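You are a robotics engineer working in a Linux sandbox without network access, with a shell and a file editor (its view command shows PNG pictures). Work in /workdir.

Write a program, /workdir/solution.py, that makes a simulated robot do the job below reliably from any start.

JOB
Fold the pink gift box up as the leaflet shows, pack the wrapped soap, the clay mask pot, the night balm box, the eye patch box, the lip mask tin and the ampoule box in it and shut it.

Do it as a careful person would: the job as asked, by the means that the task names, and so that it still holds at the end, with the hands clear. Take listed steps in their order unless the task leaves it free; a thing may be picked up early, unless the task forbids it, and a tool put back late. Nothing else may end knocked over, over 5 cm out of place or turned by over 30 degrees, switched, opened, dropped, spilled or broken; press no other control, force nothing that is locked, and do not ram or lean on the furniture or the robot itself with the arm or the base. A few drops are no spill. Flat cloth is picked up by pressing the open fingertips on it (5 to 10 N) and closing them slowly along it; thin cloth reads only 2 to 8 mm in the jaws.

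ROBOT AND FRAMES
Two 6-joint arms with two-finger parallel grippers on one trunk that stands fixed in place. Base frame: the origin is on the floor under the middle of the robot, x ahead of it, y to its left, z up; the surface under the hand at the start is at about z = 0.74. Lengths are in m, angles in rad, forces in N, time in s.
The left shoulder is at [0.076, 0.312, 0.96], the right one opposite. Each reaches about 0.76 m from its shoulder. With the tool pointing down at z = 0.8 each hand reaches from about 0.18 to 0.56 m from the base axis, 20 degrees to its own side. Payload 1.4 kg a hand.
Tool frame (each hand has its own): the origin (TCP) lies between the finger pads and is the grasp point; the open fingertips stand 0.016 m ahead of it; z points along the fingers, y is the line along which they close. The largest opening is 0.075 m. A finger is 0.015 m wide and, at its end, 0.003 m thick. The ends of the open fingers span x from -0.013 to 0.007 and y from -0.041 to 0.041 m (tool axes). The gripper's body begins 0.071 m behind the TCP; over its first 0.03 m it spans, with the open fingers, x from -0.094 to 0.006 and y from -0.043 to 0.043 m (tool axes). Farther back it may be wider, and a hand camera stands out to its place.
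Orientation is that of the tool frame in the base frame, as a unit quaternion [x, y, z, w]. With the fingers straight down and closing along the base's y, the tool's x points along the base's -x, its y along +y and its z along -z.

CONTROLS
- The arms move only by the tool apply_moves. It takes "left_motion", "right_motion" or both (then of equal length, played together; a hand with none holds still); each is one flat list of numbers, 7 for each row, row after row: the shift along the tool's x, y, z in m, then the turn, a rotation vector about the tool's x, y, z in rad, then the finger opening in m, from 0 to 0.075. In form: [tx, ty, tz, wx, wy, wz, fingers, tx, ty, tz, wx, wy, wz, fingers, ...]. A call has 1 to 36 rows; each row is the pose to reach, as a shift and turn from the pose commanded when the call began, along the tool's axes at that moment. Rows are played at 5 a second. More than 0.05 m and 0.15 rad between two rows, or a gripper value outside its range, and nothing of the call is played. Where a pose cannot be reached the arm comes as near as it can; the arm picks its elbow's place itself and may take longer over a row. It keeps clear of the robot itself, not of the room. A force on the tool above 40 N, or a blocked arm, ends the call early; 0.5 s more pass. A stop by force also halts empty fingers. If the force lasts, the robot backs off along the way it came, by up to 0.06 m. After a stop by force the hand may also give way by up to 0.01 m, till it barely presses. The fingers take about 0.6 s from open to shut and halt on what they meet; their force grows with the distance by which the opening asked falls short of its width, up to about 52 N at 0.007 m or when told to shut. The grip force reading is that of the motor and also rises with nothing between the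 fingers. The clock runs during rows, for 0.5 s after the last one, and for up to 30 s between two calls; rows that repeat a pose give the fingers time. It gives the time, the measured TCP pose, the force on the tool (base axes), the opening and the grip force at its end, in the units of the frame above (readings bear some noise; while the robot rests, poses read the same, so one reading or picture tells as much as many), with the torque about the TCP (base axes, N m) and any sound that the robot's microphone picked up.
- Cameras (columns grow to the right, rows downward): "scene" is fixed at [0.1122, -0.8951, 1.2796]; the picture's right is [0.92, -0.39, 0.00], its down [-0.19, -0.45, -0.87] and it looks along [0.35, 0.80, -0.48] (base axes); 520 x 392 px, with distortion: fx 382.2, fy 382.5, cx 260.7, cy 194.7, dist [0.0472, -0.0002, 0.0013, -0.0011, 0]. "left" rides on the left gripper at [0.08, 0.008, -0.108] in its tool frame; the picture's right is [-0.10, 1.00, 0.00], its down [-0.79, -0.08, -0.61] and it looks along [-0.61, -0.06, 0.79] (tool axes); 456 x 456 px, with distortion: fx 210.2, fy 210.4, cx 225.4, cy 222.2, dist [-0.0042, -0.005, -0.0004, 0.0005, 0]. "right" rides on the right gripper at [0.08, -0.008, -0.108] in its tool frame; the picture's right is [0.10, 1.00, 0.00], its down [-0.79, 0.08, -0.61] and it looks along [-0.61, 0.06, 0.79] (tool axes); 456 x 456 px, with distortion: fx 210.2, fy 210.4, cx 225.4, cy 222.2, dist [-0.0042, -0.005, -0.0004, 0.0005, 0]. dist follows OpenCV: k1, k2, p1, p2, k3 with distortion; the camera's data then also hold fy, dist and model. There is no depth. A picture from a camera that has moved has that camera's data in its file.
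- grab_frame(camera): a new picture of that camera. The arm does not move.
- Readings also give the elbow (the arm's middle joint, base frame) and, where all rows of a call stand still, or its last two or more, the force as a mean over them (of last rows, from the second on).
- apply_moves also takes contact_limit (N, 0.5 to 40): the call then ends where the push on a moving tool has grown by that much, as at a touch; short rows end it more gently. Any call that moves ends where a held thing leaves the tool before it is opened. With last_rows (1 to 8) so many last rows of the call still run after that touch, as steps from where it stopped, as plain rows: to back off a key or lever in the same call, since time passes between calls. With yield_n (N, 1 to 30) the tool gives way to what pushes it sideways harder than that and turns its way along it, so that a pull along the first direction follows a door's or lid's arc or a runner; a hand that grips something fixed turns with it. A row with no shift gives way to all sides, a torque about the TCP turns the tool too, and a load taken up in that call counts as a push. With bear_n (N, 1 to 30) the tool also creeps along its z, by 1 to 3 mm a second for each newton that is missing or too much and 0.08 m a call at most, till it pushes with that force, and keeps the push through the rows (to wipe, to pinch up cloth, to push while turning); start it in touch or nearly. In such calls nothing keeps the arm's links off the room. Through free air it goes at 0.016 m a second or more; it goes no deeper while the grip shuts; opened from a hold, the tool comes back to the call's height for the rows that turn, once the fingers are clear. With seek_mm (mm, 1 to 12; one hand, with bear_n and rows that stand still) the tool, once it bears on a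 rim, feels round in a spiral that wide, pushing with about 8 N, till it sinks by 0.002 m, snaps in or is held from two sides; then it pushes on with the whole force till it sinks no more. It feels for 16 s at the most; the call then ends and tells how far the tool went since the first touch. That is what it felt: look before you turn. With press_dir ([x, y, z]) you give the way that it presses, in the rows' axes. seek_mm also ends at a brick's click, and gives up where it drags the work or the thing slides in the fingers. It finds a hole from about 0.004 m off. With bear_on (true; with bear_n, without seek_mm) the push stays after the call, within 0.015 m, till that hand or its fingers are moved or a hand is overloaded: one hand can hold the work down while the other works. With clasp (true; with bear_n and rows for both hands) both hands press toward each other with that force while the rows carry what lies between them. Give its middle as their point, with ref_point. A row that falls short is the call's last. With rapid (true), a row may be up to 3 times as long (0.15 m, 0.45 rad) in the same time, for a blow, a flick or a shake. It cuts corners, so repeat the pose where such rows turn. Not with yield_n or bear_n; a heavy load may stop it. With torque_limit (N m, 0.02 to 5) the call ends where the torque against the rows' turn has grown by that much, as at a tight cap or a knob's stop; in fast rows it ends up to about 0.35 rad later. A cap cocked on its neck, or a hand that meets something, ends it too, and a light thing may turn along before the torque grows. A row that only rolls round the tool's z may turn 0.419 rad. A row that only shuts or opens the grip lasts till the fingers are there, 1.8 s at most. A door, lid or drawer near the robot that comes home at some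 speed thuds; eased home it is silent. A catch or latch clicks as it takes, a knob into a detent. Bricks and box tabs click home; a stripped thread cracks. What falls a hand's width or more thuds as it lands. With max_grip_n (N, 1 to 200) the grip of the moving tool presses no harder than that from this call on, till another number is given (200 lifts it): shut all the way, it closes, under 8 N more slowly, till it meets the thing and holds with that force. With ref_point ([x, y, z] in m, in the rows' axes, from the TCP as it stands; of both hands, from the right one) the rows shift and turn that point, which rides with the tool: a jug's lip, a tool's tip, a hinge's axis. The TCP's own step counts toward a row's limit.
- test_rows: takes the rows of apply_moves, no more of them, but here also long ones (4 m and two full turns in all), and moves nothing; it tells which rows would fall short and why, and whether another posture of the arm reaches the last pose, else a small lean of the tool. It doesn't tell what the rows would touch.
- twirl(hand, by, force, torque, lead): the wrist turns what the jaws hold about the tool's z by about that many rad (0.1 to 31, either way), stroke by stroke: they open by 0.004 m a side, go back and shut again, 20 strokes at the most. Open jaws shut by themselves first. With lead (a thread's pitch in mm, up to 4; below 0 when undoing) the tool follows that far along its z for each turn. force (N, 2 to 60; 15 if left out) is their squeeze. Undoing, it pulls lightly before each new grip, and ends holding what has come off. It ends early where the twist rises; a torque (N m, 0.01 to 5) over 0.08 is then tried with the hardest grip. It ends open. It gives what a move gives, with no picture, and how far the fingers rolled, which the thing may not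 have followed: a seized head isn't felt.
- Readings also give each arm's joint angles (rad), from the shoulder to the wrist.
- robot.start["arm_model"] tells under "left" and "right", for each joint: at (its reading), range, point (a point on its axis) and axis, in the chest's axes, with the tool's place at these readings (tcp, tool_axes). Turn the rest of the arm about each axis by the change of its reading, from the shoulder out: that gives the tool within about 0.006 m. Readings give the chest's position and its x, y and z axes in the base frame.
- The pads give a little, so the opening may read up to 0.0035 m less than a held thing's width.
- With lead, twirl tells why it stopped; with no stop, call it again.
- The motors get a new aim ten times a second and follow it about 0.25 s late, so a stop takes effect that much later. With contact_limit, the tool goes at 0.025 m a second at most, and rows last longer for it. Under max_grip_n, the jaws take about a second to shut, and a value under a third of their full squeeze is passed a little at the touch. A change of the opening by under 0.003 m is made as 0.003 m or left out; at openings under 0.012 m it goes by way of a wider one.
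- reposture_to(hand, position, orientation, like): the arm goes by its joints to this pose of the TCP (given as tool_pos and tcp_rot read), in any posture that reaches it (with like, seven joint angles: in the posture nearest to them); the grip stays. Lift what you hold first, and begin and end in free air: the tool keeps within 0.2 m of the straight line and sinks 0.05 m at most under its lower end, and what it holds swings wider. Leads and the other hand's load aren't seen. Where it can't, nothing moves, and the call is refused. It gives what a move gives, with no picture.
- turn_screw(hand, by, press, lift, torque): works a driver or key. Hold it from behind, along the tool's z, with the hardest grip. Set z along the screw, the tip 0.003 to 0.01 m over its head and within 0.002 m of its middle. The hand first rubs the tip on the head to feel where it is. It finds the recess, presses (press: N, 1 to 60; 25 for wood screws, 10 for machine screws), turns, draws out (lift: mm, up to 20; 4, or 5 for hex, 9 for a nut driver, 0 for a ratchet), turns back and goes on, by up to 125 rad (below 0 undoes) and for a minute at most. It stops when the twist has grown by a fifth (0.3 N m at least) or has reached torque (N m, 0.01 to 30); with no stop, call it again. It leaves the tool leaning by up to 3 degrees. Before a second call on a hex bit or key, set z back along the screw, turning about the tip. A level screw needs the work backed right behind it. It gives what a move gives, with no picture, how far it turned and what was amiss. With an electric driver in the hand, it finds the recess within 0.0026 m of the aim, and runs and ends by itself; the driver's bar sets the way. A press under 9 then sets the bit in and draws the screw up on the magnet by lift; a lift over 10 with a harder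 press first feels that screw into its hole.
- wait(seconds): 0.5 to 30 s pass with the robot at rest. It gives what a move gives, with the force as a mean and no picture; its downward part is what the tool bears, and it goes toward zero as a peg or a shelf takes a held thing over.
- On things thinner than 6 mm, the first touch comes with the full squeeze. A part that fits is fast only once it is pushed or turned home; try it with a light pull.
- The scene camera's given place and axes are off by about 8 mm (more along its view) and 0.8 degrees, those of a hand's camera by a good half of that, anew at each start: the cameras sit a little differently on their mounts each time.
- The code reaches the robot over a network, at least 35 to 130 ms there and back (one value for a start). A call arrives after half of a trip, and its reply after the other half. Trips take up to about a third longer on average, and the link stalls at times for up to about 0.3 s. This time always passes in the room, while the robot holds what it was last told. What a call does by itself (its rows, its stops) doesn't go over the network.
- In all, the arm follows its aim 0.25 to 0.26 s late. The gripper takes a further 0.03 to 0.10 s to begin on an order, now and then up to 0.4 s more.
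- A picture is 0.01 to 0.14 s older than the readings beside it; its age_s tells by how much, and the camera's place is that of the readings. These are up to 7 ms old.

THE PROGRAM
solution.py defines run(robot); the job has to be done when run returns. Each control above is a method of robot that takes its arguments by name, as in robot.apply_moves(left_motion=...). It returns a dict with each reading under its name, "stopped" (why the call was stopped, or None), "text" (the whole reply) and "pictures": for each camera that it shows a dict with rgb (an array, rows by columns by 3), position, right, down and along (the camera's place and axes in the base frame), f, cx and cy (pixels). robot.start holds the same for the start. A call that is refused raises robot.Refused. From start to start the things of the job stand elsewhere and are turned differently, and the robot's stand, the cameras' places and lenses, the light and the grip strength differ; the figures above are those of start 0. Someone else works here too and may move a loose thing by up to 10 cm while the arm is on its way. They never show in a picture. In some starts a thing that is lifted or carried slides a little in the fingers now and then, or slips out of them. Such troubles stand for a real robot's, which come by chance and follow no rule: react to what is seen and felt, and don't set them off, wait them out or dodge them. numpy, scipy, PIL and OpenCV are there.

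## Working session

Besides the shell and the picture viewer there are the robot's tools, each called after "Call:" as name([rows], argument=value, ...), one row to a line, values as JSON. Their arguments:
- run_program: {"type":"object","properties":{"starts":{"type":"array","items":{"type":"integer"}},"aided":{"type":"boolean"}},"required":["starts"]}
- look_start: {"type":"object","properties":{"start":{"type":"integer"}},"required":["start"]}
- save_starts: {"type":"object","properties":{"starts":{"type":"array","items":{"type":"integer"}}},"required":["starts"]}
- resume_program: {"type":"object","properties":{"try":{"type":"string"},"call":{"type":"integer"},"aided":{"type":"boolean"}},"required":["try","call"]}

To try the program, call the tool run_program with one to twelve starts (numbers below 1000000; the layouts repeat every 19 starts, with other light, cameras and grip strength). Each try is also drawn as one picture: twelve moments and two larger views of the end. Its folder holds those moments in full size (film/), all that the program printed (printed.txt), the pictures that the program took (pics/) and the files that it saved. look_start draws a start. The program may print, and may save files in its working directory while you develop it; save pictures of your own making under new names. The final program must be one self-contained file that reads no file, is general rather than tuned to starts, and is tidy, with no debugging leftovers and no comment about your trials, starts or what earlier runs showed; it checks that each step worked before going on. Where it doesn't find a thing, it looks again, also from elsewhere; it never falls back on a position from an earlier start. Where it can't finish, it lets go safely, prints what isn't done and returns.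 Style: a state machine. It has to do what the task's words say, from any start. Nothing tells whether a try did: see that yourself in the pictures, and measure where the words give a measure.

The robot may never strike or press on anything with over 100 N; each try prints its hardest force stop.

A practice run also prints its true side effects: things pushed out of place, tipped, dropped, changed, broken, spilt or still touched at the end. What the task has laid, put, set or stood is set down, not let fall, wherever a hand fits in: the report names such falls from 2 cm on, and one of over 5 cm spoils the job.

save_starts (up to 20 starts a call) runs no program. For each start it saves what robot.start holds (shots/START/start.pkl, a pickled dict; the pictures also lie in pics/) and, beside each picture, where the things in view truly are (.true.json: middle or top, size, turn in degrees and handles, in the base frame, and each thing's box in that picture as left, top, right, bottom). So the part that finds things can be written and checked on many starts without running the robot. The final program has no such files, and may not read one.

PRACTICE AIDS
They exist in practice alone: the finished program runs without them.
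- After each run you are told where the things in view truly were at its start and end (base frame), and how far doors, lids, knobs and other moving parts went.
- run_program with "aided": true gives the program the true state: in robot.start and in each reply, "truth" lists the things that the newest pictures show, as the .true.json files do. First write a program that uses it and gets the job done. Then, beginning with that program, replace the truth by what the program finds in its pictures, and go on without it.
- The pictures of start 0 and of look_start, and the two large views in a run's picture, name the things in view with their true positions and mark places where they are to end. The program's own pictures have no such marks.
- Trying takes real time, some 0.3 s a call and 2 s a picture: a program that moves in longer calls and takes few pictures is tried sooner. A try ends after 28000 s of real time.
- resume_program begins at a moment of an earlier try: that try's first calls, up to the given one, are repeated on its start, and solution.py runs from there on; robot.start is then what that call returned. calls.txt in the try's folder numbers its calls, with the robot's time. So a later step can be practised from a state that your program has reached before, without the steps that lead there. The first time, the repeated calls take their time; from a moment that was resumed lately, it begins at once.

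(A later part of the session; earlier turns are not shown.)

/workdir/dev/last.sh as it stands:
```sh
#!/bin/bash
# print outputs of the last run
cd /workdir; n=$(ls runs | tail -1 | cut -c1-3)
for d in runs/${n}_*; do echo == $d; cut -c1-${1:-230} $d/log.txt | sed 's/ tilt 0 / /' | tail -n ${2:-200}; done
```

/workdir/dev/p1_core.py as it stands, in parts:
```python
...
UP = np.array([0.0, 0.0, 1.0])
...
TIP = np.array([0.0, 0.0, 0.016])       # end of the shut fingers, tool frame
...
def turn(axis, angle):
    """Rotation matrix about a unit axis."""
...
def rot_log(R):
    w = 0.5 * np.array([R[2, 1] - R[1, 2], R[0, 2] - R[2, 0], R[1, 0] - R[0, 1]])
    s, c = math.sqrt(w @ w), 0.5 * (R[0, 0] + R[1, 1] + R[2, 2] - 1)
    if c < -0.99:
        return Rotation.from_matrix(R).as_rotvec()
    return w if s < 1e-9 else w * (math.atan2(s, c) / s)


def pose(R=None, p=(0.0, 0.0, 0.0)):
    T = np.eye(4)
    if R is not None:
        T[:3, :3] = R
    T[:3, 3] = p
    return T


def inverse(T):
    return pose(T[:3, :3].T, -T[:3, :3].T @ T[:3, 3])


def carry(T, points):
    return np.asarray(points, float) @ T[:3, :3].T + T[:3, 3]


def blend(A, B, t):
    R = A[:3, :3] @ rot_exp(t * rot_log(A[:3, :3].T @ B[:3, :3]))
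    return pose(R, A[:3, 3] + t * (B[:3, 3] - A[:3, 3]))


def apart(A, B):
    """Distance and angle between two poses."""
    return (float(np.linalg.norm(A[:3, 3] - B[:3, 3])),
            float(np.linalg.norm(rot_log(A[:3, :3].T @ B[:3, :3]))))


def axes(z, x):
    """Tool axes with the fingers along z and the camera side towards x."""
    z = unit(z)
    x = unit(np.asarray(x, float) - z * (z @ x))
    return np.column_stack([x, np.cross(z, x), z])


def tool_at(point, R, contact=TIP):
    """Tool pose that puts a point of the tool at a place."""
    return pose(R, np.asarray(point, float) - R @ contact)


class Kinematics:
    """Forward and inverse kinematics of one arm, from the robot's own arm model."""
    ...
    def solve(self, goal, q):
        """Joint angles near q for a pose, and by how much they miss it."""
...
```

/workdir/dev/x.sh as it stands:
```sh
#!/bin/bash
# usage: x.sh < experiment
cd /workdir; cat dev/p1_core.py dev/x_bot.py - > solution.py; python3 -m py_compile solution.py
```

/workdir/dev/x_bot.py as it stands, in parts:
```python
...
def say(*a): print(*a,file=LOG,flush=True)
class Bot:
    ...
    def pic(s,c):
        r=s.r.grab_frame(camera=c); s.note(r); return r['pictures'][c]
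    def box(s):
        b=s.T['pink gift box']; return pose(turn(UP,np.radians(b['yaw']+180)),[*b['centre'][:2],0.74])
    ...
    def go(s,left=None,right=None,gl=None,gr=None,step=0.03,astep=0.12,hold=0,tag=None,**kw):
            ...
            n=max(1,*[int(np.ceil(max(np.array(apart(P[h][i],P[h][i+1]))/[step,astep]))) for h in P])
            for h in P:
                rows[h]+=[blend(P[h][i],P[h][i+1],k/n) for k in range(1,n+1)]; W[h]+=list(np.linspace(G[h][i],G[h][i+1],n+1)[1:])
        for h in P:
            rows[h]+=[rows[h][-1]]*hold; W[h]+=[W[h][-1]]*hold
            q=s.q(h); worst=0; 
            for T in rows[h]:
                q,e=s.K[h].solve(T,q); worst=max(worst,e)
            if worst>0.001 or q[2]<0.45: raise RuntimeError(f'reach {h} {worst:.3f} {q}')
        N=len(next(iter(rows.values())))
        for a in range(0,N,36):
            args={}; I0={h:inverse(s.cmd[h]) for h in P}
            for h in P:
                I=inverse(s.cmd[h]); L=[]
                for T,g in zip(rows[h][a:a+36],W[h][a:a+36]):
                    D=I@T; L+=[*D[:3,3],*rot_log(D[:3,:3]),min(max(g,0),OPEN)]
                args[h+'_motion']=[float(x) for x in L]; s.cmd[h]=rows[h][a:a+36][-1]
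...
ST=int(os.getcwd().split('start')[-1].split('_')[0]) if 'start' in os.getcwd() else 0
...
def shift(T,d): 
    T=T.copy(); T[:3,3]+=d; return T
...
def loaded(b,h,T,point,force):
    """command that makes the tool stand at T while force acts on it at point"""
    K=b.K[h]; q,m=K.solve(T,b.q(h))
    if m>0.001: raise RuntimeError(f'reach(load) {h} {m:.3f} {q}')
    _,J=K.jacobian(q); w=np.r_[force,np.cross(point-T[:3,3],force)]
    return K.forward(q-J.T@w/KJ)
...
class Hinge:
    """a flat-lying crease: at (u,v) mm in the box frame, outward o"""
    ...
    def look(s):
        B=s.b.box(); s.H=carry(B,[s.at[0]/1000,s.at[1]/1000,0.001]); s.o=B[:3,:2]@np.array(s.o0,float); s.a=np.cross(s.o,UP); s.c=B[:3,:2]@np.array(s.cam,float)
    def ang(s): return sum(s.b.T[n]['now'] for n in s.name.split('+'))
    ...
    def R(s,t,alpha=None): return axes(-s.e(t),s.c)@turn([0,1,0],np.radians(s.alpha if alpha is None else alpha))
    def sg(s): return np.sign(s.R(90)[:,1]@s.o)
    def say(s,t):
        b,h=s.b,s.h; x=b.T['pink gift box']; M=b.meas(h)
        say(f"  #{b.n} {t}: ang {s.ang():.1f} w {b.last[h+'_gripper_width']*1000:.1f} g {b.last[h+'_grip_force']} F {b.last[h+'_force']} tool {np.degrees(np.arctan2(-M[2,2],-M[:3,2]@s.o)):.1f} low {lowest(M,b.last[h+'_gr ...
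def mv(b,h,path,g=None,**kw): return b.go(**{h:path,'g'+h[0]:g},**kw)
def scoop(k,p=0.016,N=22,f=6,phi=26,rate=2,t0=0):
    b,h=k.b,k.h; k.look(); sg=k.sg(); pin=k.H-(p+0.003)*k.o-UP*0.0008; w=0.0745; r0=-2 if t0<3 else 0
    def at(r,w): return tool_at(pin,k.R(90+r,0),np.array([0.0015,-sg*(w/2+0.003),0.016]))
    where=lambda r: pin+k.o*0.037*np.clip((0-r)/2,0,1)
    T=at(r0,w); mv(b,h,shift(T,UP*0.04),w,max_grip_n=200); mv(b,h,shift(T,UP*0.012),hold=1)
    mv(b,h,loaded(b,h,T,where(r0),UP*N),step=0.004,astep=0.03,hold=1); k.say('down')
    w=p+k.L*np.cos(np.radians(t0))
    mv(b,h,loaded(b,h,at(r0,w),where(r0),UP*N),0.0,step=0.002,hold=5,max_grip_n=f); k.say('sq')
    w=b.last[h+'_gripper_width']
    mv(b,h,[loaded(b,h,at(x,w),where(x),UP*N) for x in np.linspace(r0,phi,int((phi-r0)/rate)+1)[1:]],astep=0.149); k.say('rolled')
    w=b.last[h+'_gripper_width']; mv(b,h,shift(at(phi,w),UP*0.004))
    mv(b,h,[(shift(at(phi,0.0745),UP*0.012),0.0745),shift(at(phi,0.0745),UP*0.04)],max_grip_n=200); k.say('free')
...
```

```bash
cd /workdir; dev/last.sh 170
```

```text
== runs/019_start0
  #4 down: ang 0.0 w 74.6 g 0.1 F [-4.1, 1.8, 29.7] tool 90.1 low -2.7 box [0.423, -0.202, 0.741] -176.0 0
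  #5 sq: ang 0.1 w 60.3 g 10.1 F [-3.6, 1.8, 28.3] tool 89.2 low -3.4 box [0.423, -0.202, 0.741] -176.0 0
  #6 rolled: ang 3.9 w 39.8 g 0.1 F [-0.8, 0.3, 13.3] tool 116.1 low -1.2 box [0.421, -0.201, 0.741] -176.0 0
  #8 free: ang 3.9 w 74.4 g 0.0 F [0.3, -1.1, -2.7] tool 115.7 low 37.5 box [0.422, -0.201, 0.741] -176.0 0
  #11 low d 2.2: ang 3.9 w 14.6 g 0.1 F [-0.3, 0.2, 2.5] tool 55.5 low 7.5 box [0.422, -0.201, 0.741] -176.0 0
  #12 in: ang 3.9 w 14.6 g 0.1 F [-2.1, -0.3, 2.8] tool 55.1 low 8.2 box [0.422, -0.201, 0.741] -176.0 0
  #13 near: ang 3.9 w 3.1 g 0.1 F [0.1, 0.3, 1.8] tool 55.2 low 7.9 box [0.422, -0.201, 0.741] -176.0 0
  #14 sq: ang 3.9 w 0.0 g 39.2 F [-0.2, -0.8, 2.4] tool 55.2 low 8.6 box [0.422, -0.201, 0.741] -176.0 0
  #15 half: ang 3.9 w 0.0 g 39.9 F [-1.1, 0.7, -3.8] tool 54.1 low 33.5 box [0.422, -0.201, 0.741] -176.0 0
  #16 up: ang 3.9 w 0.0 g 39.2 F [-0.8, 0.6, -3.2] tool 54.2 low 48.8 box [0.422, -0.201, 0.741] -176.0 0
  #18 released: ang 3.9 w 29.9 g 0.0 F [1.4, -1.8, -3.3] tool 53.9 low 88.2 box [0.422, -0.201, 0.741] -176.0 0
  #21 low d 2.2: ang 3.9 w 15.1 g 0.0 F [-0.3, 1.0, 2.9] tool 55.2 low 7.7 box [0.422, -0.201, 0.741] -176.0 0
  #22 in: ang 3.9 w 15.1 g 0.0 F [-1.3, -0.5, 3.6] tool 54.9 low 8.6 box [0.422, -0.201, 0.741] -176.0 0
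  #23 near: ang 2.1 w 11.2 g 0.1 F [0.4, -0.8, 1.1] tool 55.3 low 5.1 box [0.421, -0.2, 0.741] -176.0 0
  #24 sq: ang 3.6 w 0.0 g 40.0 F [-0.6, -0.3, 3.2] tool 55.2 low 8.1 box [0.421, -0.2, 0.741] -176.0 0
  #25 half: ang 3.6 w 0.0 g 40.1 F [-1.2, 0.8, -3.0] tool 54.1 low 33.6 box [0.421, -0.2, 0.741] -176.0 0
  #26 up: ang 3.6 w 0.0 g 40.0 F [-1.1, -0.3, -2.3] tool 54.2 low 48.0 box [0.421, -0.2, 0.741] -176.0 0
  #28 released: ang 3.6 w 29.9 g 0.0 F [0.9, -1.4, -1.7] tool 54.2 low 88.2 box [0.421, -0.2, 0.741] -176.0 0
  #29 70: ang 3.6 w 29.9 g 0.1 F [-2.9, -1.6, 0.7] tool 68.9 low 47.7 box [0.421, -0.2, 0.741] -176.0 0
  #30 90: ang 3.6 w 29.9 g 0.0 F [-4.2, -0.8, 0.2] tool 88.0 low 55.4 box [0.421, -0.2, 0.741] -176.0 0
  #31 105: ang 3.6 w 29.9 g 0.0 F [-4.4, -1.3, 1.0] tool 102.8 low 49.0 box [0.421, -0.2, 0.741] -176.0 0
  #32 120: ang 3.6 w 29.9 g 0.1 F [-4.5, -1.3, 0.6] tool 119.3 low 40.1 box [0.421, -0.2, 0.741] -176.0 0
  #33 75: ang 3.6 w 29.9 g 0.1 F [2.9, 0.1, -0.2] tool 77.5 low 48.3 box [0.421, -0.2, 0.741] -176.0 0
  #35 released: ang 3.6 w 29.9 g 0.0 F [0.2, -1.3, -1.9] tool 73.8 low 105.1 box [0.421, -0.2, 0.741] -176.0 0
== runs/019_start19
  #4 down: ang 0.0 w 74.7 g 0.0 F [-2.9, 2.1, 29.6] tool 90.3 low -3.5 box [0.423, -0.202, 0.741] -176.0 0
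  #5 sq: ang 0.1 w 60.5 g 9.4 F [-5.1, 0.2, 27.8] tool 89.0 low -2.8 box [0.423, -0.202, 0.741] -176.0 0
  #6 rolled: ang 8.2 w 40.6 g 0.0 F [-1.6, -0.9, 13.2] tool 119.7 low -1.5 box [0.422, -0.201, 0.741] -176.0 0
  #8 free: ang 8.2 w 74.7 g 0.1 F [0.3, -0.3, -2.0] tool 119.7 low 36.7 box [0.423, -0.201, 0.741] -176.0 0
  #11 low d 7.0: ang 8.2 w 18.9 g 0.0 F [-5.6, 1.2, 11.7] tool 55.6 low 1.1 box [0.423, -0.201, 0.741] -176.0 0
#12 None r: tip [ 275.1 -211.7  748. ] err [0. 0. 0.] F [-5.1, 1.6, 8.8] w 18.9  stopped in row 4 (right hand): the force on the tool passed  box [0.423, -0.201, 0.741] -
  #12 in: ang 8.2 w 18.9 g 0.8 F [-5.1, 1.6, 8.8] tool 56.3 low 1.0 box [0.423, -0.201, 0.741] -176.0 0
#13 None r: tip [ 280.9 -214.7  746.1] err [0. 0. 0.] F [-0.3, 0.5, 2.3] w 10.2  stopped in row 8 (right hand): the force on the tool passed  box [0.424, -0.201, 0.741] -
  #13 near: ang 6.7 w 10.2 g 0.0 F [-0.3, 0.5, 2.3] tool 55.6 low 1.5 box [0.424, -0.201, 0.741] -176.0 0
#14 None r: tip [ 289.4 -212.1  747.6] err [0. 0. 0.] F [0.4, -0.7, -0.9] w 5.3  stopped in row 3 (right hand): the force on the tool passed  box [0.434, -0.2, 0.741] -17
  #14 sq: ang 8.7 w 5.3 g 19.7 F [0.4, -0.7, -0.9] tool 53.5 low 4.2 box [0.434, -0.2, 0.741] -176.0 0
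  #15 half: ang 22.8 w 3.7 g 16.2 F [0.4, 1.1, -3.7] tool 55.7 low 18.2 box [0.441, -0.201, 0.742] -177.0 0
  #16 up: ang 24.2 w 3.1 g 19.3 F [0.0, 0.6, -4.4] tool 55.9 low 30.2 box [0.451, -0.2, 0.747] -177.0 3
  #18 released: ang 9.9 w 30.1 g 0.0 F [0.4, -1.8, -2.7] tool 55.5 low 73.0 box [0.451, -0.2, 0.741] -177.0 0
#21 None r: tip [ 300.3 -211.9  748.6] err [0. 0. 0.] F [-3.1, 2.6, 3.9] w 21.1  stopped in row 4 (right hand): the force on the tool passed  box [0.451, -0.2, 0.741] -17
  #21 low d 8.8: ang 9.9 w 21.1 g 0.5 F [-3.1, 2.6, 3.9] tool 56.1 low 1.0 box [0.451, -0.2, 0.741] -177.0 0
#22 None r: tip [ 309.  -211.2  749. ] err [0. 0. 0.] F [-1.1, 1.0, -0.6] w 21.1  stopped in row 6 (right hand): the force on the tool passed  box [0.451, -0.2, 0.741] -1
  #22 in: ang 9.9 w 21.1 g 0.1 F [-1.1, 1.0, -0.6] tool 56.2 low 1.4 box [0.451, -0.2, 0.741] -177.0 0
#23 None r: tip [ 310.3 -212.2  745.7] err [0. 0. 0.] F [-9.7, 2.1, 12.4] w 10.2  stopped in row 7 (right hand): the force on the tool passed  box [0.451, -0.2, 0.741] -1
  #23 near: ang 7.4 w 10.2 g 0.1 F [-9.7, 2.1, 12.4] tool 55.7 low 1.0 box [0.451, -0.2, 0.741] -177.0 0
  #24 sq: ang 7.0 w 7.7 g 19.0 F [-5.5, -0.1, 8.5] tool 53.9 low 0.7 box [0.463, -0.2, 0.741] -177.0 0
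  #25 half: ang 34.0 w 2.8 g 19.8 F [1.0, 2.1, -2.0] tool 52.9 low 24.3 box [0.476, -0.199, 0.741] -179.0 0
  #26 up: ang 41.8 w 2.2 g 17.4 F [-2.0, 0.7, -2.6] tool 54.6 low 31.2 box [0.475, -0.199, 0.741] -179.0 0
  #28 released: ang 17.7 w 30.4 g 0.1 F [2.3, 0.4, -1.6] tool 53.9 low 72.8 box [0.477, -0.198, 0.741] -179.0 0
  #29 70: ang 17.7 w 30.4 g 0.0 F [-2.4, -0.5, 0.6] tool 67.4 low 34.3 box [0.477, -0.198, 0.741] -179.0 0
  #30 90: ang 17.7 w 30.4 g 0.1 F [-2.8, -0.8, 0.1] tool 87.8 low 39.1 box [0.477, -0.198, 0.741] -179.0 0
  #31 105: ang 17.7 w 30.4 g 0.1 F [-5.0, -0.9, 1.4] tool 102.8 low 32.8 box [0.477, -0.198, 0.741] -179.0 0
  #32 120: ang 17.7 w 30.4 g 0.0 F [-5.5, -1.3, 1.2] tool 118.8 low 24.2 box [0.477, -0.198, 0.741] -179.0 0
  #33 75: ang 17.7 w 30.4 g 0.2 F [3.3, 1.1, -1.7] tool 77.7 low 31.3 box [0.477, -0.198, 0.741] -179.0 0
  #35 released: ang 17.7 w 30.4 g 0.1 F [0.7, -0.2, -2.7] tool 74.1 low 90.6 box [0.477, -0.198, 0.741] -179.0 0
```

```bash
cd /workdir; cat > dev/show.py <<'EOF'
import sys,pickle,numpy as np
sys.path.insert(0,'/workdir/dev')
from p1_core import *
np.set_printoptions(linewidth=200,suppress=True,precision=1)
L=pickle.load(open(f'/workdir/runs/{sys.argv[1]}/log.pkl','rb')); h=sys.argv[2]
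for n in range(int(sys.argv[3]),int(sys.argv[4])+1):
    e=L[n]; l=e['last']; M=pose(Rotation.from_quat(l[h+'_tcp_rot']).as_matrix(),l[h+'_tool_pos']); C=e['cmd'][h]
    print(n,l['time'],'tip',carry(M,TIP)*1000,'err',(carry(M,TIP)-carry(C,TIP))*1000,'rot',np.degrees(rot_log(M[:3,:3]@C[:3,:3].T)),'F',l[h+'_force'],'q',np.round(l[h+'_joint angles'],2).tolist(),(l.get('stopped') or '')[:200])
EOF
python3 dev/show.py 019_start0 right 1 16; python3 dev/show.py 019_start19 right 8 14
```

```text
1 1.6 tip [ 315.1 -157.4  938.8] err [-3.1 -0.6 -0.1] rot [-0.6  0.6 -1. ] F [3.6, 2.8, 0.8] q [0.44, 0.24, 0.0, 1.66, 1.25, 1.57, 0.46] 
2 5.0 tip [ 300.3 -210.   779.6] err [-5.7 -1.3  0.8] rot [-0.2  0.9 -1.7] F [0.2, 0.4, 2.2] q [0.52, 0.27, 0.0, 2.33, 0.53, 1.58, -1.09] 
3 6.1 tip [ 303.4 -209.6  751.4] err [-2.5 -1.   0.6] rot [ 0.1  0.5 -0.5] F [-0.5, 0.8, 2.2] q [0.52, 0.37, 0.0, 2.35, 0.4, 1.58, -1.12] 
4 8.5 tip [ 294.1 -208.   737.5] err [  5.9 -10.3   8.3] rot [-3.6 -1.9 -0.3] F [-4.1, 1.8, 29.7] q [0.52, 0.41, 0.0, 2.37, 0.36, 1.56, -1.11] 
5 10.8 tip [ 301.6 -207.4  737.1] err [ 9.  -9.9  7.8] rot [-3.8 -2.6 -0.2] F [-3.6, 1.8, 28.3] q [0.52, 0.42, 0.0, 2.36, 0.35, 1.57, -1.12] 
6 14.2 tip [ 314.8 -205.1  749. ] err [-12.8 -12.2  13. ] rot [-4.1  2.8 -1.1] F [-0.8, 0.3, 13.3] q [0.4, 0.77, 0.0, 1.77, 1.03, 1.41, -1.28] 
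7 15.2 tip [ 327.8 -204.2  753.3] err [ 2.3  3.1 -0.9] rot [ 0.9 -0.8  0.3] F [-3.2, -0.4, 1.6] q [0.4, 0.78, 0.0, 1.72, 1.06, 1.42, -1.28] 
8 16.7 tip [ 311.2 -207.6  795. ] err [ 1.2  0.8 -2.9] rot [ 0.4 -0.2  0.4] F [0.3, -1.1, -2.7] q [0.41, 0.65, 0.0, 1.77, 1.15, 1.42, -1.27] 
9 19.1 tip [ 266.1 -212.1  788.5] err [-7.  -2.2 -5.4] rot [-1.3  2.9  1.5] F [1.6, 1.0, 0.5] q [0.87, -0.08, 0.0, 2.9, -0.08, 1.96, -0.88] 
10 20.2 tip [ 268.2 -214.2  752.4] err [-4.8 -4.3  0.5] rot [-1.5  1.5  0.5] F [0.9, -0.6, 2.6] q [0.88, 0.22, 0.0, 2.94, -0.44, 1.99, -0.87] 
11 21.2 tip [ 272.  -210.8  753.3] err [-1.  -0.9  9.4] rot [-0.3  0.5  0.3] F [-0.3, 0.2, 2.5] q [0.87, 0.23, 0.0, 2.94, -0.47, 1.99, -0.87] 
12 22.7 tip [ 285.  -212.   754.2] err [-1.6 -3.  10.2] rot [-0.5  0.1 -0.8] F [-2.1, -0.3, 2.8] q [0.82, 0.25, 0.0, 2.91, -0.48, 1.98, -0.91] 
13 23.9 tip [ 281.9 -211.1  750.6] err [-0.8 -1.8 10.1] rot [-0.6  0.2  0.2] F [0.1, 0.3, 1.8] q [0.84, 0.28, 0.0, 2.92, -0.52, 1.98, -0.91] 
14 25.1 tip [ 281.7 -211.2  750.4] err [-0.7 -1.9 10.1] rot [-0.7  0.1  0.2] F [-0.2, -0.8, 2.4] q [0.84, 0.28, 0.0, 2.92, -0.52, 1.98, -0.91] 
15 26.5 tip [ 288.1 -210.6  775.2] err [ 2.  -0.1 11.5] rot [ 0.3 -0.9 -0.4] F [-1.1, 0.7, -3.8] q [0.82, 0.1, 0.0, 2.91, -0.35, 1.98, -0.92] 
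16 28.0 tip [ 301.1 -209.2  790.5] err [ 1.4  0.3 11.6] rot [ 0.1 -0.8 -0.5] F [-0.8, 0.6, -3.2] q [0.77, 0.02, 0.0, 2.85, -0.24, 1.96, -0.96] 
8 15.2 tip [ 310.8 -207.8  796.7] err [-0.5  0.5 -3.6] rot [ 0.2 -0.3 -0. ] F [0.3, -0.3, -2.0] q [0.4, 0.71, 0.0, 1.69, 1.24, 1.41, -1.29] 
9 17.7 tip [ 269.1 -212.9  789.7] err [-8.5 -3.3 -5.6] rot [-1.3  2.7  1.5] F [2.0, 1.2, -1.7] q [0.86, -0.08, 0.0, 2.89, -0.08, 1.96, -0.9] 
10 18.7 tip [ 270.4 -214.8  750.1] err [-7.2 -5.1 -3.2] rot [-1.7  1.9  0.7] F [0.7, -1.0, 1.5] q [0.86, 0.24, 0.0, 2.93, -0.45, 1.98, -0.89] 
11 19.8 tip [ 274.8 -211.4  748.2] err [-2.8 -1.8  2.9] rot [-0.6  0.6  0.4] F [-5.6, 1.2, 11.7] q [0.86, 0.28, 0.0, 2.94, -0.52, 1.99, -0.89] 
12 21.4 tip [ 275.1 -211.7  748. ] err [0. 0. 0.] rot [0. 0. 0.] F [-5.1, 1.6, 8.8] q [0.85, 0.27, 0.0, 2.93, -0.5, 1.97, -0.89] stopped in row 4 (right hand): the force on the tool passed its limit at 66 N (the readings are from after the stop); the commanded pose is now the measured one
13 23.5 tip [ 280.9 -214.7  746.1] err [0. 0. 0.] rot [0. 0. 0.] F [-0.3, 0.5, 2.3] q [0.83, 0.31, 0.0, 2.92, -0.53, 1.99, -0.9] stopped in row 8 (right hand): the force on the tool passed its limit at 60 N (the readings are from after the stop); the commanded pose is now the measured one
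14 24.6 tip [ 289.4 -212.1  747.6] err [0. 0. 0.] rot [0. 0. 0.] F [0.4, -0.7, -0.9] q [0.83, 0.34, 0.0, 2.91, -0.58, 2.01, -0.91] stopped in row 3 (right hand): the force on the tool passed its limit at 40 N (the readings are from after the stop); the commanded pose is now the measured one
```

```bash
cd /workdir
cat > dev/tilt.py <<'EOF'
import sys,pickle,numpy as np
sys.path.insert(0,'/workdir/dev')
from p1_core import *
np.set_printoptions(linewidth=200,suppress=True,precision=3)
st=pickle.load(open('/workdir/shots/0/start.pkl','rb')); K=Kinematics(st,'right')
print(K.range.T); print(K.point); print(K.axis); print(K.home)
def ok(T):
    az=np.arctan2(T[1,3]+0.3,T[0,3]-0.06)
    for r0 in (0,1.5,-1.5):
        q,m=K.solve(T,[az,0.5,1.8,0.8,1.57,r0])
        if m<1e-3 and 0.7<q[2]<2.75 and (q>K.range[:,0]+0.06).all() and (q<K.range[:,1]-0.06).all(): return True
    return False
for r in (0.2,0.25,0.3,0.35,0.4,0.45,0.5):
    line=f'r {r}: '
    for od in (0,30,45,60,90,120,135,150,180):
        o=np.array([np.cos(np.radians(od)),np.sin(np.radians(od)),0]); a=np.cross(o,UP); H=np.array([0.06+r,-0.3,0.741]); best=(0,0,0)
        for c in (1,-1):
            good=[t for t in range(30,165,5) if ok(tool_at(H+0.028*(o*np.cos(np.radians(t))+UP*np.sin(np.radians(t))),axes(-(o*np.cos(np.radians(t))+UP*np.sin(np.radians(t))),c*a)))]
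            if len(good)>best[0]: best=(len(good),good[0],good[-1])
        line+=f'{od}:{best[1]}-{best[2]}  '
    print(line)
EOF
python3 dev/tilt.py
```

```text
[[-2.583 -1.536  0.035 -1.536  0.035 -2.059]
 [ 3.019  2.059  3.054  1.536  3.107  2.059]]
[[ 0.06  -0.3    0.919]
 [ 0.074 -0.286  0.96 ]
 [ 0.131 -0.231  1.212]
 [ 0.311 -0.058  1.245]
 [ 0.34  -0.03   1.172]
 [ 0.311 -0.057  1.136]]
[[ 0.     0.     1.   ]
 [-0.695  0.719  0.   ]
 [-0.695  0.719  0.   ]
 [-0.695  0.719  0.   ]
 [-0.719 -0.695 -0.007]
 [ 0.005  0.005 -1.   ]]
[[-1.    -0.008  0.005  0.268]
 [-0.008  1.     0.005 -0.057]
 [-0.005  0.005 -1.     1.005]
 [ 0.     0.     0.     1.   ]]
r 0.2: 0:40-95  30:35-160  45:35-160  60:30-160  90:30-160  120:30-150  135:30-145  150:75-145  180:85-140  
r 0.25: 0:50-105  30:45-120  45:40-160  60:35-160  90:30-160  120:30-145  135:30-140  150:60-135  180:75-130  
r 0.3: 0:55-115  30:55-160  45:50-160  60:45-160  90:30-155  120:30-135  135:30-130  150:40-125  180:65-125  
r 0.35: 0:65-125  30:60-160  45:60-160  60:55-160  90:30-150  120:30-125  135:30-120  150:30-120  180:55-115  
r 0.4: 0:70-145  30:70-160  45:70-160  60:65-160  90:35-145  120:30-115  135:30-110  150:30-110  180:35-110  
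r 0.45: 0:80-150  30:80-160  45:80-160  60:80-160  90:55-125  120:30-100  135:30-100  150:30-100  180:30-100  
r 0.5: 0:90-155  30:95-160  45:95-160  60:100-160  90:0-0  120:30-80  135:30-85  150:30-85  180:30-90  
```

```bash
cd /workdir; python3 - <<'EOF'
s=open('dev/x_bot.py').read()
s=s.replace("if worst>0.001 or q[2]<0.45: raise","if worst>0.001 or q[2]<0.45 or q[2]>2.85: raise")
s=s[:s.index("def scoop(k,")]+'''
def hull(w):
    P=[[x,sy*(w/2+0.003),0.016] for x in(-0.004,0.007) for sy in(1,-1)]
    P+=[[x,sy*0.043,z] for x in(-0.094,0.006) for sy in(1,-1) for z in(-0.071,-0.101)]
    P+=[[0.1,sy*0.03,z] for sy in(1,-1) for z in(-0.09,-0.13)]
    return np.array(P)
def can(b,h,path,w=0.0,clear=0.012):
    K=b.K[h]; T=path[0]; az=np.arctan2(T[1,3]-K.point[0][1],T[0,3]-0.06)
    for r0 in (0,1.5,-1.5):
        q=np.array([az,0.5,1.8,0.8,1.57,r0]); n=0
        for T in path:
            q,m=K.solve(T,q)
            if m>1e-3 or not 0.7<q[2]<2.75 or (q<K.range[:,0]+0.06).any() or (q>K.range[:,1]-0.06).any() or carry(T,hull(w)[4:])[:,2].min()<0.74+clear: break
            n+=1
        if n: return n
    return 0
def scoop(k,p=0.014,N=22,f=6,phi=26,rate=8,close=None):
    b,h=k.b,k.h; k.look(); sg=k.sg(); t0=k.ang(); pin=k.H-(p+0.003)*k.o-UP*0.0008; w=0.0745; r0=-2 if t0<3 else 0 if t0<8 else 3
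    def at(r,w): return tool_at(pin,k.R(90+r,0),np.array([0.0015,-sg*(w/2+0.003),0.016]))
    where=lambda r: pin+k.o*0.037*np.clip((0-r)/2,0,1)
    rs=np.arange(0,phi+1,2); phi=rs[can(b,h,[at(r,0.06) for r in rs])-1]
    T=at(r0,w); mv(b,h,shift(T,UP*(0.03+k.L*np.sin(np.radians(t0)))),w,max_grip_n=200); mv(b,h,shift(T,UP*0.012),hold=1)
    mv(b,h,loaded(b,h,T,where(r0),UP*N),step=0.004,astep=0.03,hold=1); k.say(f'down phi {phi}')
    w=p+k.L*np.cos(np.radians(t0))
    mv(b,h,loaded(b,h,at(r0,w),where(r0),UP*N),0.0,step=0.002,hold=4,max_grip_n=f); k.say('sq')
    w=b.last[h+'_gripper_width']
    mv(b,h,[loaded(b,h,at(x,w),where(x),UP*N) for x in np.linspace(r0,phi,int((phi-r0)/rate)+2)[1:]],astep=0.149); k.say('rolled')
    w=b.last[h+'_gripper_width']; w2=min(0.0745,w+0.012)
    mv(b,h,[(shift(at(phi*0.6,w2),UP*0.006),w2),(shift(at(phi*0.3,0.0745),UP*0.03),0.0745),shift(at(0,0.0745),UP*0.07)],max_grip_n=200); k.say('free')
def under(k,tt=50,dmax=0.026,f=25):
    """slide the outer finger under the edge, shut while rising; ends pinched with the panel at tt"""
    b,h=k.b,k.h; k.look(); sg=k.sg(); t0=k.ang(); R=k.R(tt); E=k.H+k.L*k.e(t0)-UP*0.001
    gam=np.radians(90-tt+t0); d=min(dmax*np.sin(gam),(E[2]-0.744-0.003*np.cos(np.radians(tt)))/np.sin(np.radians(tt)))
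    w=max(d/np.tan(gam),0)+0.014
    pad=lambda w: np.array([0.0015,sg*w/2,0.016])
    tip=E-d*k.e(tt)
    T=tool_at(tip,R,pad(w)); back=0.006*k.o+d*k.e(tt)-UP*(d*k.e(tt))[2]
    mv(b,h,shift(T,back+UP*0.05),w+0.01,max_grip_n=200); mv(b,h,shift(T,back+UP*0.004),w+0.004,hold=1); k.say(f'low d {d*1000:.1f}')
    mv(b,h,(shift(T,-0.002*k.o),w),step=0.004); k.say('in')
    w1=w-0.012; tip=tip-0.002*k.o; mv(b,h,(tool_at(tip,R,pad(w1)),w1),step=0.002); k.say('near')
    k.look(); dep=max(d,0.004)/np.sin(gam)*0.9; r=k.L-dep; path=[]
    for t in np.linspace(t0,tt,7)[1:]:
        ww=dep*np.sin(np.radians(tt-t))+0.0015
        path.append(tool_at(k.H+r*k.e(t),R,pad(ww)*[1,-1,1]))
    mv(b,h,path[:3],0.0,max_grip_n=f); k.say('half'); mv(b,h,path[3:],hold=1); k.say(f'up r {r*1000:.0f}')
    return r
def held(k,r,t): return tool_at(k.H+r*k.e(t)-UP*0.002,k.R(t))
def swing(k,r,t0,tops):
    b,h=k.b,k.h
    for t1 in tops:
        mv(b,h,[held(k,r,t) for t in np.linspace(t0,t1,int(abs(t1-t0)/6)+2)[1:]]); k.say(t1); t0=t1
def release(k,w=0.02,lift=0.06):
    b,h=k.b,k.h; mv(b,h,b.cmd[h],w,max_grip_n=200); mv(b,h,shift(b.cmd[h],-lift*b.cmd[h][:3,2])); k.say('released')
def options(k,r=0.03):
    """feasible pinch ranges by lean along the crease"""
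    out=[]
    for al in (-35,-20,0,20,35):
        k.alpha=al; up=can(k.b,k.h,[held(k,r,t) for t in range(90,170,5)]); dn=can(k.b,k.h,[held(k,r,t) for t in range(90,25,-5)])
        out.append((al,95-5*dn,85+5*up))
    k.alpha=0; return out
def shove(b,h,B0,B1):
    """move the pinched box from B0 to B1"""
    G=inverse(B0)@b.cmd[h]; n=int(max(np.array(apart(B0,B1))/[0.015,0.08]))+1
    mv(b,h,[blend(B0,B1,t)@G for t in np.linspace(0,1,n+1)[1:]],hold=1)
def boxpose(x,y,psi): return pose(turn(UP,np.radians(psi)),[x,y,0.74])
'''
open('dev/x_bot.py','w').write(s)
EOF
dev/x.sh <<'EOF'
def main(b):
    v=ST//19
    mv(b,'right',shift(b.cmd['right'],[0.05,-0.1,-0.05]))
    if v==0:
        k=Hinge(b,'right side',(-96,30),(-1,0),52,(0,-1))
        say(options(k))
        for i in range(3):
            if k.ang()<13: scoop(k,phi=32)
        k.look(); op=options(k); say(op); al,lo,hi=min(op,key=lambda o:(max(o[1],50),abs(o[0]))); k.alpha=al; tt=max(lo,50)
        r=under(k,tt=tt); swing(k,r,tt,[75,90])
        shove(b,'right',b.box(),boxpose(0.39,-0.24,-60)); k.say('turned'); k.look()
        M=b.cmd['right']; k.H=k.H+k.a*((carry(M,TIP)-k.H)@k.a)
        n=can(b,'right',[held(k,r,t) for t in range(90,165,5)]); say('top',85+5*n)
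        swing(k,r,90,[120,85+5*n,95]); release(k)
    else:
        k=Hinge(b,'left side',(96,-20),(1,0),52,(0,-1))
        b.go(right=tool_at(k.H+UP*0.08,k.R(90)))
        say(options(k))
        for i in range(4):
            t=k.ang()
            if t<38: scoop(k,phi=30 if t<3 else 54,p=0.014 if t<20 else 0.018,N=22 if t<3 else 16,f=6 if t<3 else 4)
        k.look(); op=options(k); say(op); al,lo,hi=op[2]; tt=max(lo,k.ang()+20)
        r=under(k,tt=tt); swing(k,r,tt,[105,130,hi,95]); release(k)
    b.pic('scene')
EOF
```

```text
(no output)
```

Call:
run_program(starts=[0,19], aided=true)

```text
start 0: the program ran to its end; ended at 49 s after 28 calls; force stops 0; side effects: none; picture: runs/020_start0/film.png
truly, at the start (base frame, m): pink gift box middle [0.423, -0.202, 0.741], turned -176.0 degrees; wrapped soap middle [0.517, 0.177, 0.755], turned -103.0 degrees; pink gift box inside top [0.423, -0.203, 0.742], turned -176.0 degrees; clay mask pot middle [0.505, 0.088, 0.755], turned -86.0 degrees; night balm box middle [0.585, 0.077, 0.755], turned -104.0 degrees; eye patch box middle [0.438, 0.188, 0.754], turned -94.0 degrees; lip mask tin middle [0.426, 0.099, 0.753], turned -107.0 degrees; ampoule box middle [0.597, 0.166, 0.753], turned -95.0 degrees; pink gift box right front ear middle [0.294, -0.11, 0.741], turned to -0.0 degrees (shut 90.0, open 0.0); pink gift box inner wall middle [0.411, -0.045, 0.741], turned to -0.0 degrees (shut 90.0, open 0.0); pink gift box wall top middle [0.414, -0.073, 0.741], turned to -0.0 degrees (shut 90.0, open 0.0); pink gift box front wall middle [0.416, -0.101, 0.741], turned to -0.0 degrees (shut 90.0, open 0.0); pink gift box right side middle [0.301, -0.211, 0.741], turned to 0.0 degrees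 (shut 90.0, open 0.0); pink gift box right back ear middle [0.309, -0.31, 0.741], turned to 0.0 degrees (shut 90.0, open 0.0); pink gift box left front ear middle [0.537, -0.092, 0.741], turned to -0.0 degrees (shut 90.0, open 0.0); pink gift box back wall middle [0.43, -0.302, 0.741], turned to -0.0 degrees (shut 90.0, open 0.0)
truly, at the end (base frame, m): pink gift box middle [0.426, -0.202, 0.741], turned -176.0 degrees; wrapped soap middle [0.517, 0.177, 0.755], turned -103.0 degrees; pink gift box inside top [0.426, -0.203, 0.742], turned -176.0 degrees; clay mask pot middle [0.505, 0.088, 0.755], turned -86.0 degrees; night balm box middle [0.585, 0.077, 0.755], turned -104.0 degrees; eye patch box middle [0.438, 0.188, 0.754], turned -94.0 degrees; lip mask tin middle [0.426, 0.099, 0.753], turned -107.0 degrees; ampoule box middle [0.597, 0.166, 0.753], turned -95.0 degrees; pink gift box right front ear middle [0.299, -0.108, 0.748], turned to 0.0 degrees (shut 90.0, open 0.0); pink gift box right side middle [0.305, -0.21, 0.748], turned to 14.6 degrees (shut 90.0, open 0.0); pink gift box front wall middle [0.419, -0.101, 0.741], turned to 0.1 degrees (shut 90.0, open 0.0); pink gift box wall top middle [0.418, -0.073, 0.741], turned to -0.0 degrees (shut 90.0, open 0.0); pink gift box inner wall middle [0.416, -0.045, 0.741], turned to -0.0 degrees (shut 90.0, open 0.0); pink gift box right back ear middle [0.312, -0.309, 0.747], turned to 0.0 degrees (shut 90.0, open 0.0); pink gift box back wall middle [0.433, -0.302, 0.741], turned to -0.0 degrees (shut 90.0, open 0.0); pink gift box left front ear middle [0.541, -0.093, 0.741], turned to 0.0 degrees (shut 90.0, open 0.0)
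truly, parts that move: pink gift box right front ear turns from 90 (shut) to 0 (open) degrees: -0 at the start, -0 to -0 on the way, 0 at the end; pink gift box inner wall turns from 90 (shut) to 0 (open) degrees: -0 at the start, -0 to -0 on the way, -0 at the end; pink gift box wall top turns from 90 (shut) to 0 (open) degrees: -0 at the start, -0 to -0 on the way, -0 at the end; pink gift box front wall turns from 90 (shut) to 0 (open) degrees: -0 at the start, -0 to 0.1 on the way, 0.1 at the end; pink gift box right side turns from 90 (shut) to 0 (open) degrees: 0 at the start, 0 to 14.6 on the way, 14.6 at the end; pink gift box right back ear turns from 90 (shut) to 0 (open) degrees: 0 at the start, 0 to 0 on the way, 0 at the end; pink gift box left front ear turns from 90 (shut) to 0 (open) degrees: -0 at the start, -0 to -0 on the way, 0 at the end; pink gift box back wall turns from 90 (shut) to 0 (open) degrees: -0 at the start, -0 to -0 on the way, -0 at the end

start 19: the program ran to its end; ended at 56 s after 33 calls; force stops 0; side effects: none; picture: runs/020_start19/film.png
truly, at the start (base frame, m): pink gift box middle [0.423, -0.202, 0.741], turned -176.0 degrees; wrapped soap middle [0.517, 0.177, 0.755], turned -103.0 degrees; pink gift box inside top [0.423, -0.203, 0.742], turned -176.0 degrees; clay mask pot middle [0.505, 0.088, 0.755], turned -86.0 degrees; night balm box middle [0.585, 0.077, 0.755], turned -104.0 degrees; eye patch box middle [0.438, 0.188, 0.754], turned -94.0 degrees; lip mask tin middle [0.426, 0.099, 0.753], turned -107.0 degrees; ampoule box middle [0.597, 0.166, 0.753], turned -95.0 degrees; pink gift box right front ear middle [0.294, -0.11, 0.741], turned to -0.0 degrees (shut 90.0, open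 0.0); pink gift box right side middle [0.301, -0.211, 0.741], turned to 0.0 degrees (shut 90.0, open 0.0); pink gift box wall top middle [0.414, -0.073, 0.741], turned to -0.0 degrees (shut 90.0, open 0.0); pink gift box front wall middle [0.416, -0.101, 0.741], turned to -0.0 degrees (shut 90.0, open 0.0); pink gift box inner wall middle [0.411, -0.045, 0.741], turned to -0.0 degrees (shut 90.0, open 0.0); pink gift box right back ear middle [0.309, -0.31, 0.741], turned to 0.0 degrees (shut 90.0, open 0.0); pink gift box back wall middle [0.43, -0.302, 0.741], turned to -0.0 degrees (shut 90.0, open 0.0); pink gift box left front ear middle [0.537, -0.092, 0.741], turned to -0.0 degrees (shut 90.0, open 0.0)
truly, at the end (base frame, m): pink gift box middle [0.415, -0.2, 0.741], turned -175.0 degrees; wrapped soap middle [0.517, 0.177, 0.755], turned -103.0 degrees; pink gift box inside top [0.416, -0.201, 0.742], turned -175.0 degrees; clay mask pot middle [0.505, 0.088, 0.755], turned -86.0 degrees; night balm box middle [0.585, 0.077, 0.755], turned -104.0 degrees; eye patch box middle [0.438, 0.188, 0.754], turned -94.0 degrees; lip mask tin middle [0.426, 0.099, 0.753], turned -107.0 degrees; ampoule box middle [0.597, 0.166, 0.753], turned -95.0 degrees; pink gift box left side middle [0.516, -0.192, 0.767], turned to 78.4 degrees (shut 90.0, open 0.0); pink gift box left back ear middle [0.525, -0.291, 0.766], turned to -1.2 degrees (shut 90.0, open 0.0); pink gift box left front ear middle [0.509, -0.091, 0.766], turned to -1.2 degrees (shut 90.0, open 0.0); pink gift box back wall middle [0.424, -0.3, 0.741], turned to -0.0 degrees (shut 90.0, open 0.0); pink gift box front wall middle [0.407, -0.1, 0.741], turned to 0.0 degrees (shut 90.0, open 0.0); pink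 gift box wall top middle [0.405, -0.071, 0.741], turned to 0.0 degrees (shut 90.0, open 0.0); pink gift box left lid wing middle [0.544, -0.391, 0.741], turned to 0.0 degrees (shut 90.0, open 0.0); gift box leaflet middle [0.721, -0.209, 0.873], turned -94.0 degrees
truly, parts that move: pink gift box right front ear turns from 90 (shut) to 0 (open) degrees: -0 at the start, -0 to -0 on the way, -0 at the end; pink gift box right side turns from 90 (shut) to 0 (open) degrees: 0 at the start, 0 to 0 on the way, 0 at the end; pink gift box wall top turns from 90 (shut) to 0 (open) degrees: -0 at the start, -0 to -0 on the way, 0 at the end; pink gift box front wall turns from 90 (shut) to 0 (open) degrees: -0 at the start, -0 to 0.2 on the way, 0 at the end; pink gift box inner wall turns from 90 (shut) to 0 (open) degrees: -0 at the start, -0 to -0 on the way, -0 at the end; pink gift box right back ear turns from 90 (shut) to 0 (open) degrees: 0 at the start, 0 to 0 on the way, 0 at the end; pink gift box back wall turns from 90 (shut) to 0 (open) degrees: -0 at the start, -0 to 1 on the way, -0 at the end; pink gift box left front ear turns from 90 (shut) to 0 (open) degrees: -0 at the start, -10.9 to -0 on the way, -1.2 at the end
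```

```bash
cd /workdir; dev/last.sh 170
```

```text
== runs/020_start0
[(-35, 75, 130), (-20, 70, 130), (0, 60, 125), (20, 40, 120), (35, 55, 115)]
  #4 down phi 32: ang 0.0 w 74.6 g 0.1 F [-4.3, 2.4, 30.1] tool 90.1 low -3.0 box [0.423, -0.202, 0.741] -176.0 0
  #5 sq: ang 0.2 w 59.0 g 4.1 F [-4.6, 3.4, 28.2] tool 88.9 low -2.4 box [0.422, -0.202, 0.741] -176.0 0
  #6 rolled: ang 6.0 w 44.7 g 0.1 F [-4.6, -1.0, 12.0] tool 122.5 low -1.5 box [0.423, -0.202, 0.741] -176.0 0
  #7 free: ang 6.0 w 74.6 g 0.1 F [3.2, 1.6, 0.2] tool 91.1 low 68.3 box [0.423, -0.202, 0.741] -176.0 0
  #10 down phi 32: ang 6.0 w 74.4 g 0.0 F [0.0, 0.0, 29.5] tool 93.5 low -3.9 box [0.423, -0.202, 0.741] -176.0 0
  #11 sq: ang 5.9 w 54.3 g 20.7 F [-0.4, 1.8, 28.7] tool 92.4 low -2.9 box [0.422, -0.201, 0.741] -176.0 0
  #12 rolled: ang 14.6 w 41.6 g 0.0 F [-4.1, -0.7, 9.7] tool 123.5 low -1.2 box [0.425, -0.201, 0.741] -176.0 0
  #13 free: ang 14.6 w 74.6 g 0.0 F [3.5, 1.1, -0.3] tool 91.2 low 67.9 box [0.426, -0.202, 0.741] -176.0 0
[(-35, 70, 130), (-20, 70, 130), (0, 60, 125), (20, 40, 120), (35, 55, 115)]
  #15 low d 9.4: ang 14.6 w 24.7 g 0.0 F [-0.1, 0.0, 1.8] tool 50.7 low 21.7 box [0.426, -0.202, 0.741] -176.0 0
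  #16 in: ang 14.6 w 21.6 g 0.1 F [-1.5, -1.8, 2.8] tool 50.3 low 18.2 box [0.426, -0.202, 0.741] -176.0 0
  #17 near: ang 14.6 w 9.4 g 0.1 F [1.5, -0.8, 3.0] tool 50.4 low 18.2 box [0.426, -0.202, 0.741] -176.0 0
  #18 half: ang 14.6 w 0.0 g 33.9 F [-1.0, 0.4, -2.9] tool 50.0 low 31.3 box [0.426, -0.202, 0.741] -176.0 0
  #19 up r 42: ang 14.6 w 0.0 g 33.8 F [-0.2, 0.1, -3.3] tool 50.0 low 43.3 box [0.426, -0.202, 0.741] -176.0 0
  #20 75: ang 14.6 w 0.0 g 34.0 F [-2.9, -1.9, 1.7] tool 73.0 low 54.4 box [0.426, -0.202, 0.741] -176.0 0
  #21 90: ang 14.6 w 0.0 g 33.7 F [-3.6, -1.9, 1.6] tool 88.5 low 56.0 box [0.426, -0.202, 0.741] -176.0 0
  #22 turned: ang 14.6 w 0.0 g 33.8 F [-6.7, -4.1, 1.5] tool 107.5 low 55.4 box [0.426, -0.202, 0.741] -176.0 0
top 115
  #23 120: ang 14.6 w 0.0 g 33.6 F [-5.6, -4.4, 1.6] tool 117.4 low 47.0 box [0.426, -0.202, 0.741] -176.0 0
  #24 115: ang 14.6 w 0.0 g 34.1 F [4.7, 3.8, -1.4] tool 116.0 low 51.4 box [0.426, -0.202, 0.741] -176.0 0
  #25 95: ang 14.6 w 0.0 g 33.6 F [3.5, 2.8, -1.6] tool 96.2 low 54.3 box [0.426, -0.202, 0.741] -176.0 0
  #27 released: ang 14.6 w 20.0 g 0.1 F [-0.1, 0.0, -2.1] tool 93.7 low 106.8 box [0.426, -0.202, 0.741] -176.0 0
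== runs/020_start19
[(-35, 80, 140), (-20, 80, 150), (0, 85, 150), (20, 85, 140), (35, 90, 125)]
  #5 down phi 30: ang 0.0 w 74.7 g 0.1 F [-0.7, 0.5, 26.5] tool 86.5 low -6.5 box [0.423, -0.202, 0.741] -176.0 0
  #6 sq: ang 0.0 w 60.5 g 6.0 F [1.2, 0.7, 25.7] tool 87.8 low -6.5 box [0.423, -0.202, 0.741] -176.0 0
  #7 rolled: ang 7.3 w 38.4 g 0.1 F [-1.8, -0.4, 23.1] tool 118.8 low -2.6 box [0.424, -0.202, 0.741] -176.0 0
  #8 free: ang 7.3 w 74.7 g 0.1 F [-7.1, -1.8, 0.5] tool 93.3 low 68.7 box [0.424, -0.201, 0.741] -176.0 0
  #11 down phi 54: ang 7.3 w 74.7 g 0.0 F [4.6, 2.7, 19.4] tool 89.5 low -2.2 box [0.424, -0.201, 0.741] -176.0 0
  #12 sq: ang 8.1 w 68.5 g 5.2 F [5.2, 1.1, 18.5] tool 89.6 low -1.9 box [0.424, -0.201, 0.741] -176.0 0
  #13 rolled: ang 60.7 w 47.1 g 2.3 F [-0.7, 0.6, 13.0] tool 143.3 low 1.4 box [0.411, -0.203, 0.741] -175.0 0
  #14 free: ang 31.4 w 74.1 g 0.0 F [-6.0, -1.1, -0.3] tool 93.4 low 70.2 box [0.42, -0.202, 0.741] -176.0 0
  #17 down phi 54: ang 31.4 w 74.1 g 0.0 F [-2.6, -0.5, 19.6] tool 92.0 low -1.5 box [0.42, -0.202, 0.741] -176.0 0
  #18 sq: ang 46.3 w 54.2 g 1.6 F [1.6, 0.8, 19.0] tool 92.4 low -1.3 box [0.419, -0.201, 0.741] -176.0 0
  #19 rolled: ang 137.1 w 11.5 g 0.2 F [-1.6, -0.8, 12.2] tool 140.8 low 1.8 box [0.42, -0.201, 0.741] -176.0 0
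  #20 free: ang 67.7 w 74.1 g 0.0 F [-6.6, -1.6, 0.6] tool 93.3 low 69.2 box [0.421, -0.201, 0.741] -176.0 0
[(-35, 80, 140), (-20, 80, 150), (0, 85, 150), (20, 85, 140), (35, 90, 125)]
  #22 low d 24.4: ang 67.7 w 27.0 g 0.0 F [-0.1, 1.0, 2.6] tool 88.0 low 29.1 box [0.421, -0.201, 0.741] -176.0 0
  #23 in: ang 67.7 w 23.9 g 0.0 F [8.7, 2.4, -2.6] tool 87.1 low 21.4 box [0.416, -0.202, 0.741] -175.0 0
  #24 near: ang 65.1 w 10.9 g 0.4 F [-9.2, -2.2, 0.8] tool 87.9 low 25.1 box [0.416, -0.202, 0.741] -175.0 0
  #25 half: ang 87.3 w 1.5 g 27.6 F [7.9, 2.3, -0.2] tool 87.9 low 28.2 box [0.425, -0.2, 0.741] -177.0 0
  #26 up r 29: ang 87.0 w 1.5 g 27.2 F [8.6, 2.3, -0.4] tool 87.6 low 28.3 box [0.417, -0.202, 0.741] -176.0 0
  #27 105: ang 100.9 w 1.5 g 27.3 F [-0.5, 0.4, 8.8] tool 101.9 low 26.3 box [0.4, -0.207, 0.741] -176.0 0
  #28 130: ang 129.1 w 1.5 g 27.0 F [-1.6, -0.6, 4.6] tool 129.6 low 20.7 box [0.415, -0.207, 0.741] -175.0 0
  #29 150: ang 147.9 w 1.5 g 24.5 F [0.1, 0.4, 6.2] tool 151.0 low 15.4 box [0.418, -0.207, 0.741] -175.0 0
  #30 95: ang 95.8 w 1.5 g 23.1 F [-6.4, -1.5, 1.6] tool 96.7 low 29.1 box [0.42, -0.199, 0.742] -176.0 1
  #32 released: ang 78.4 w 20.5 g 0.0 F [-0.2, 0.7, -2.2] tool 95.7 low 81.5 box [0.415, -0.2, 0.741] -175.0 0
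```

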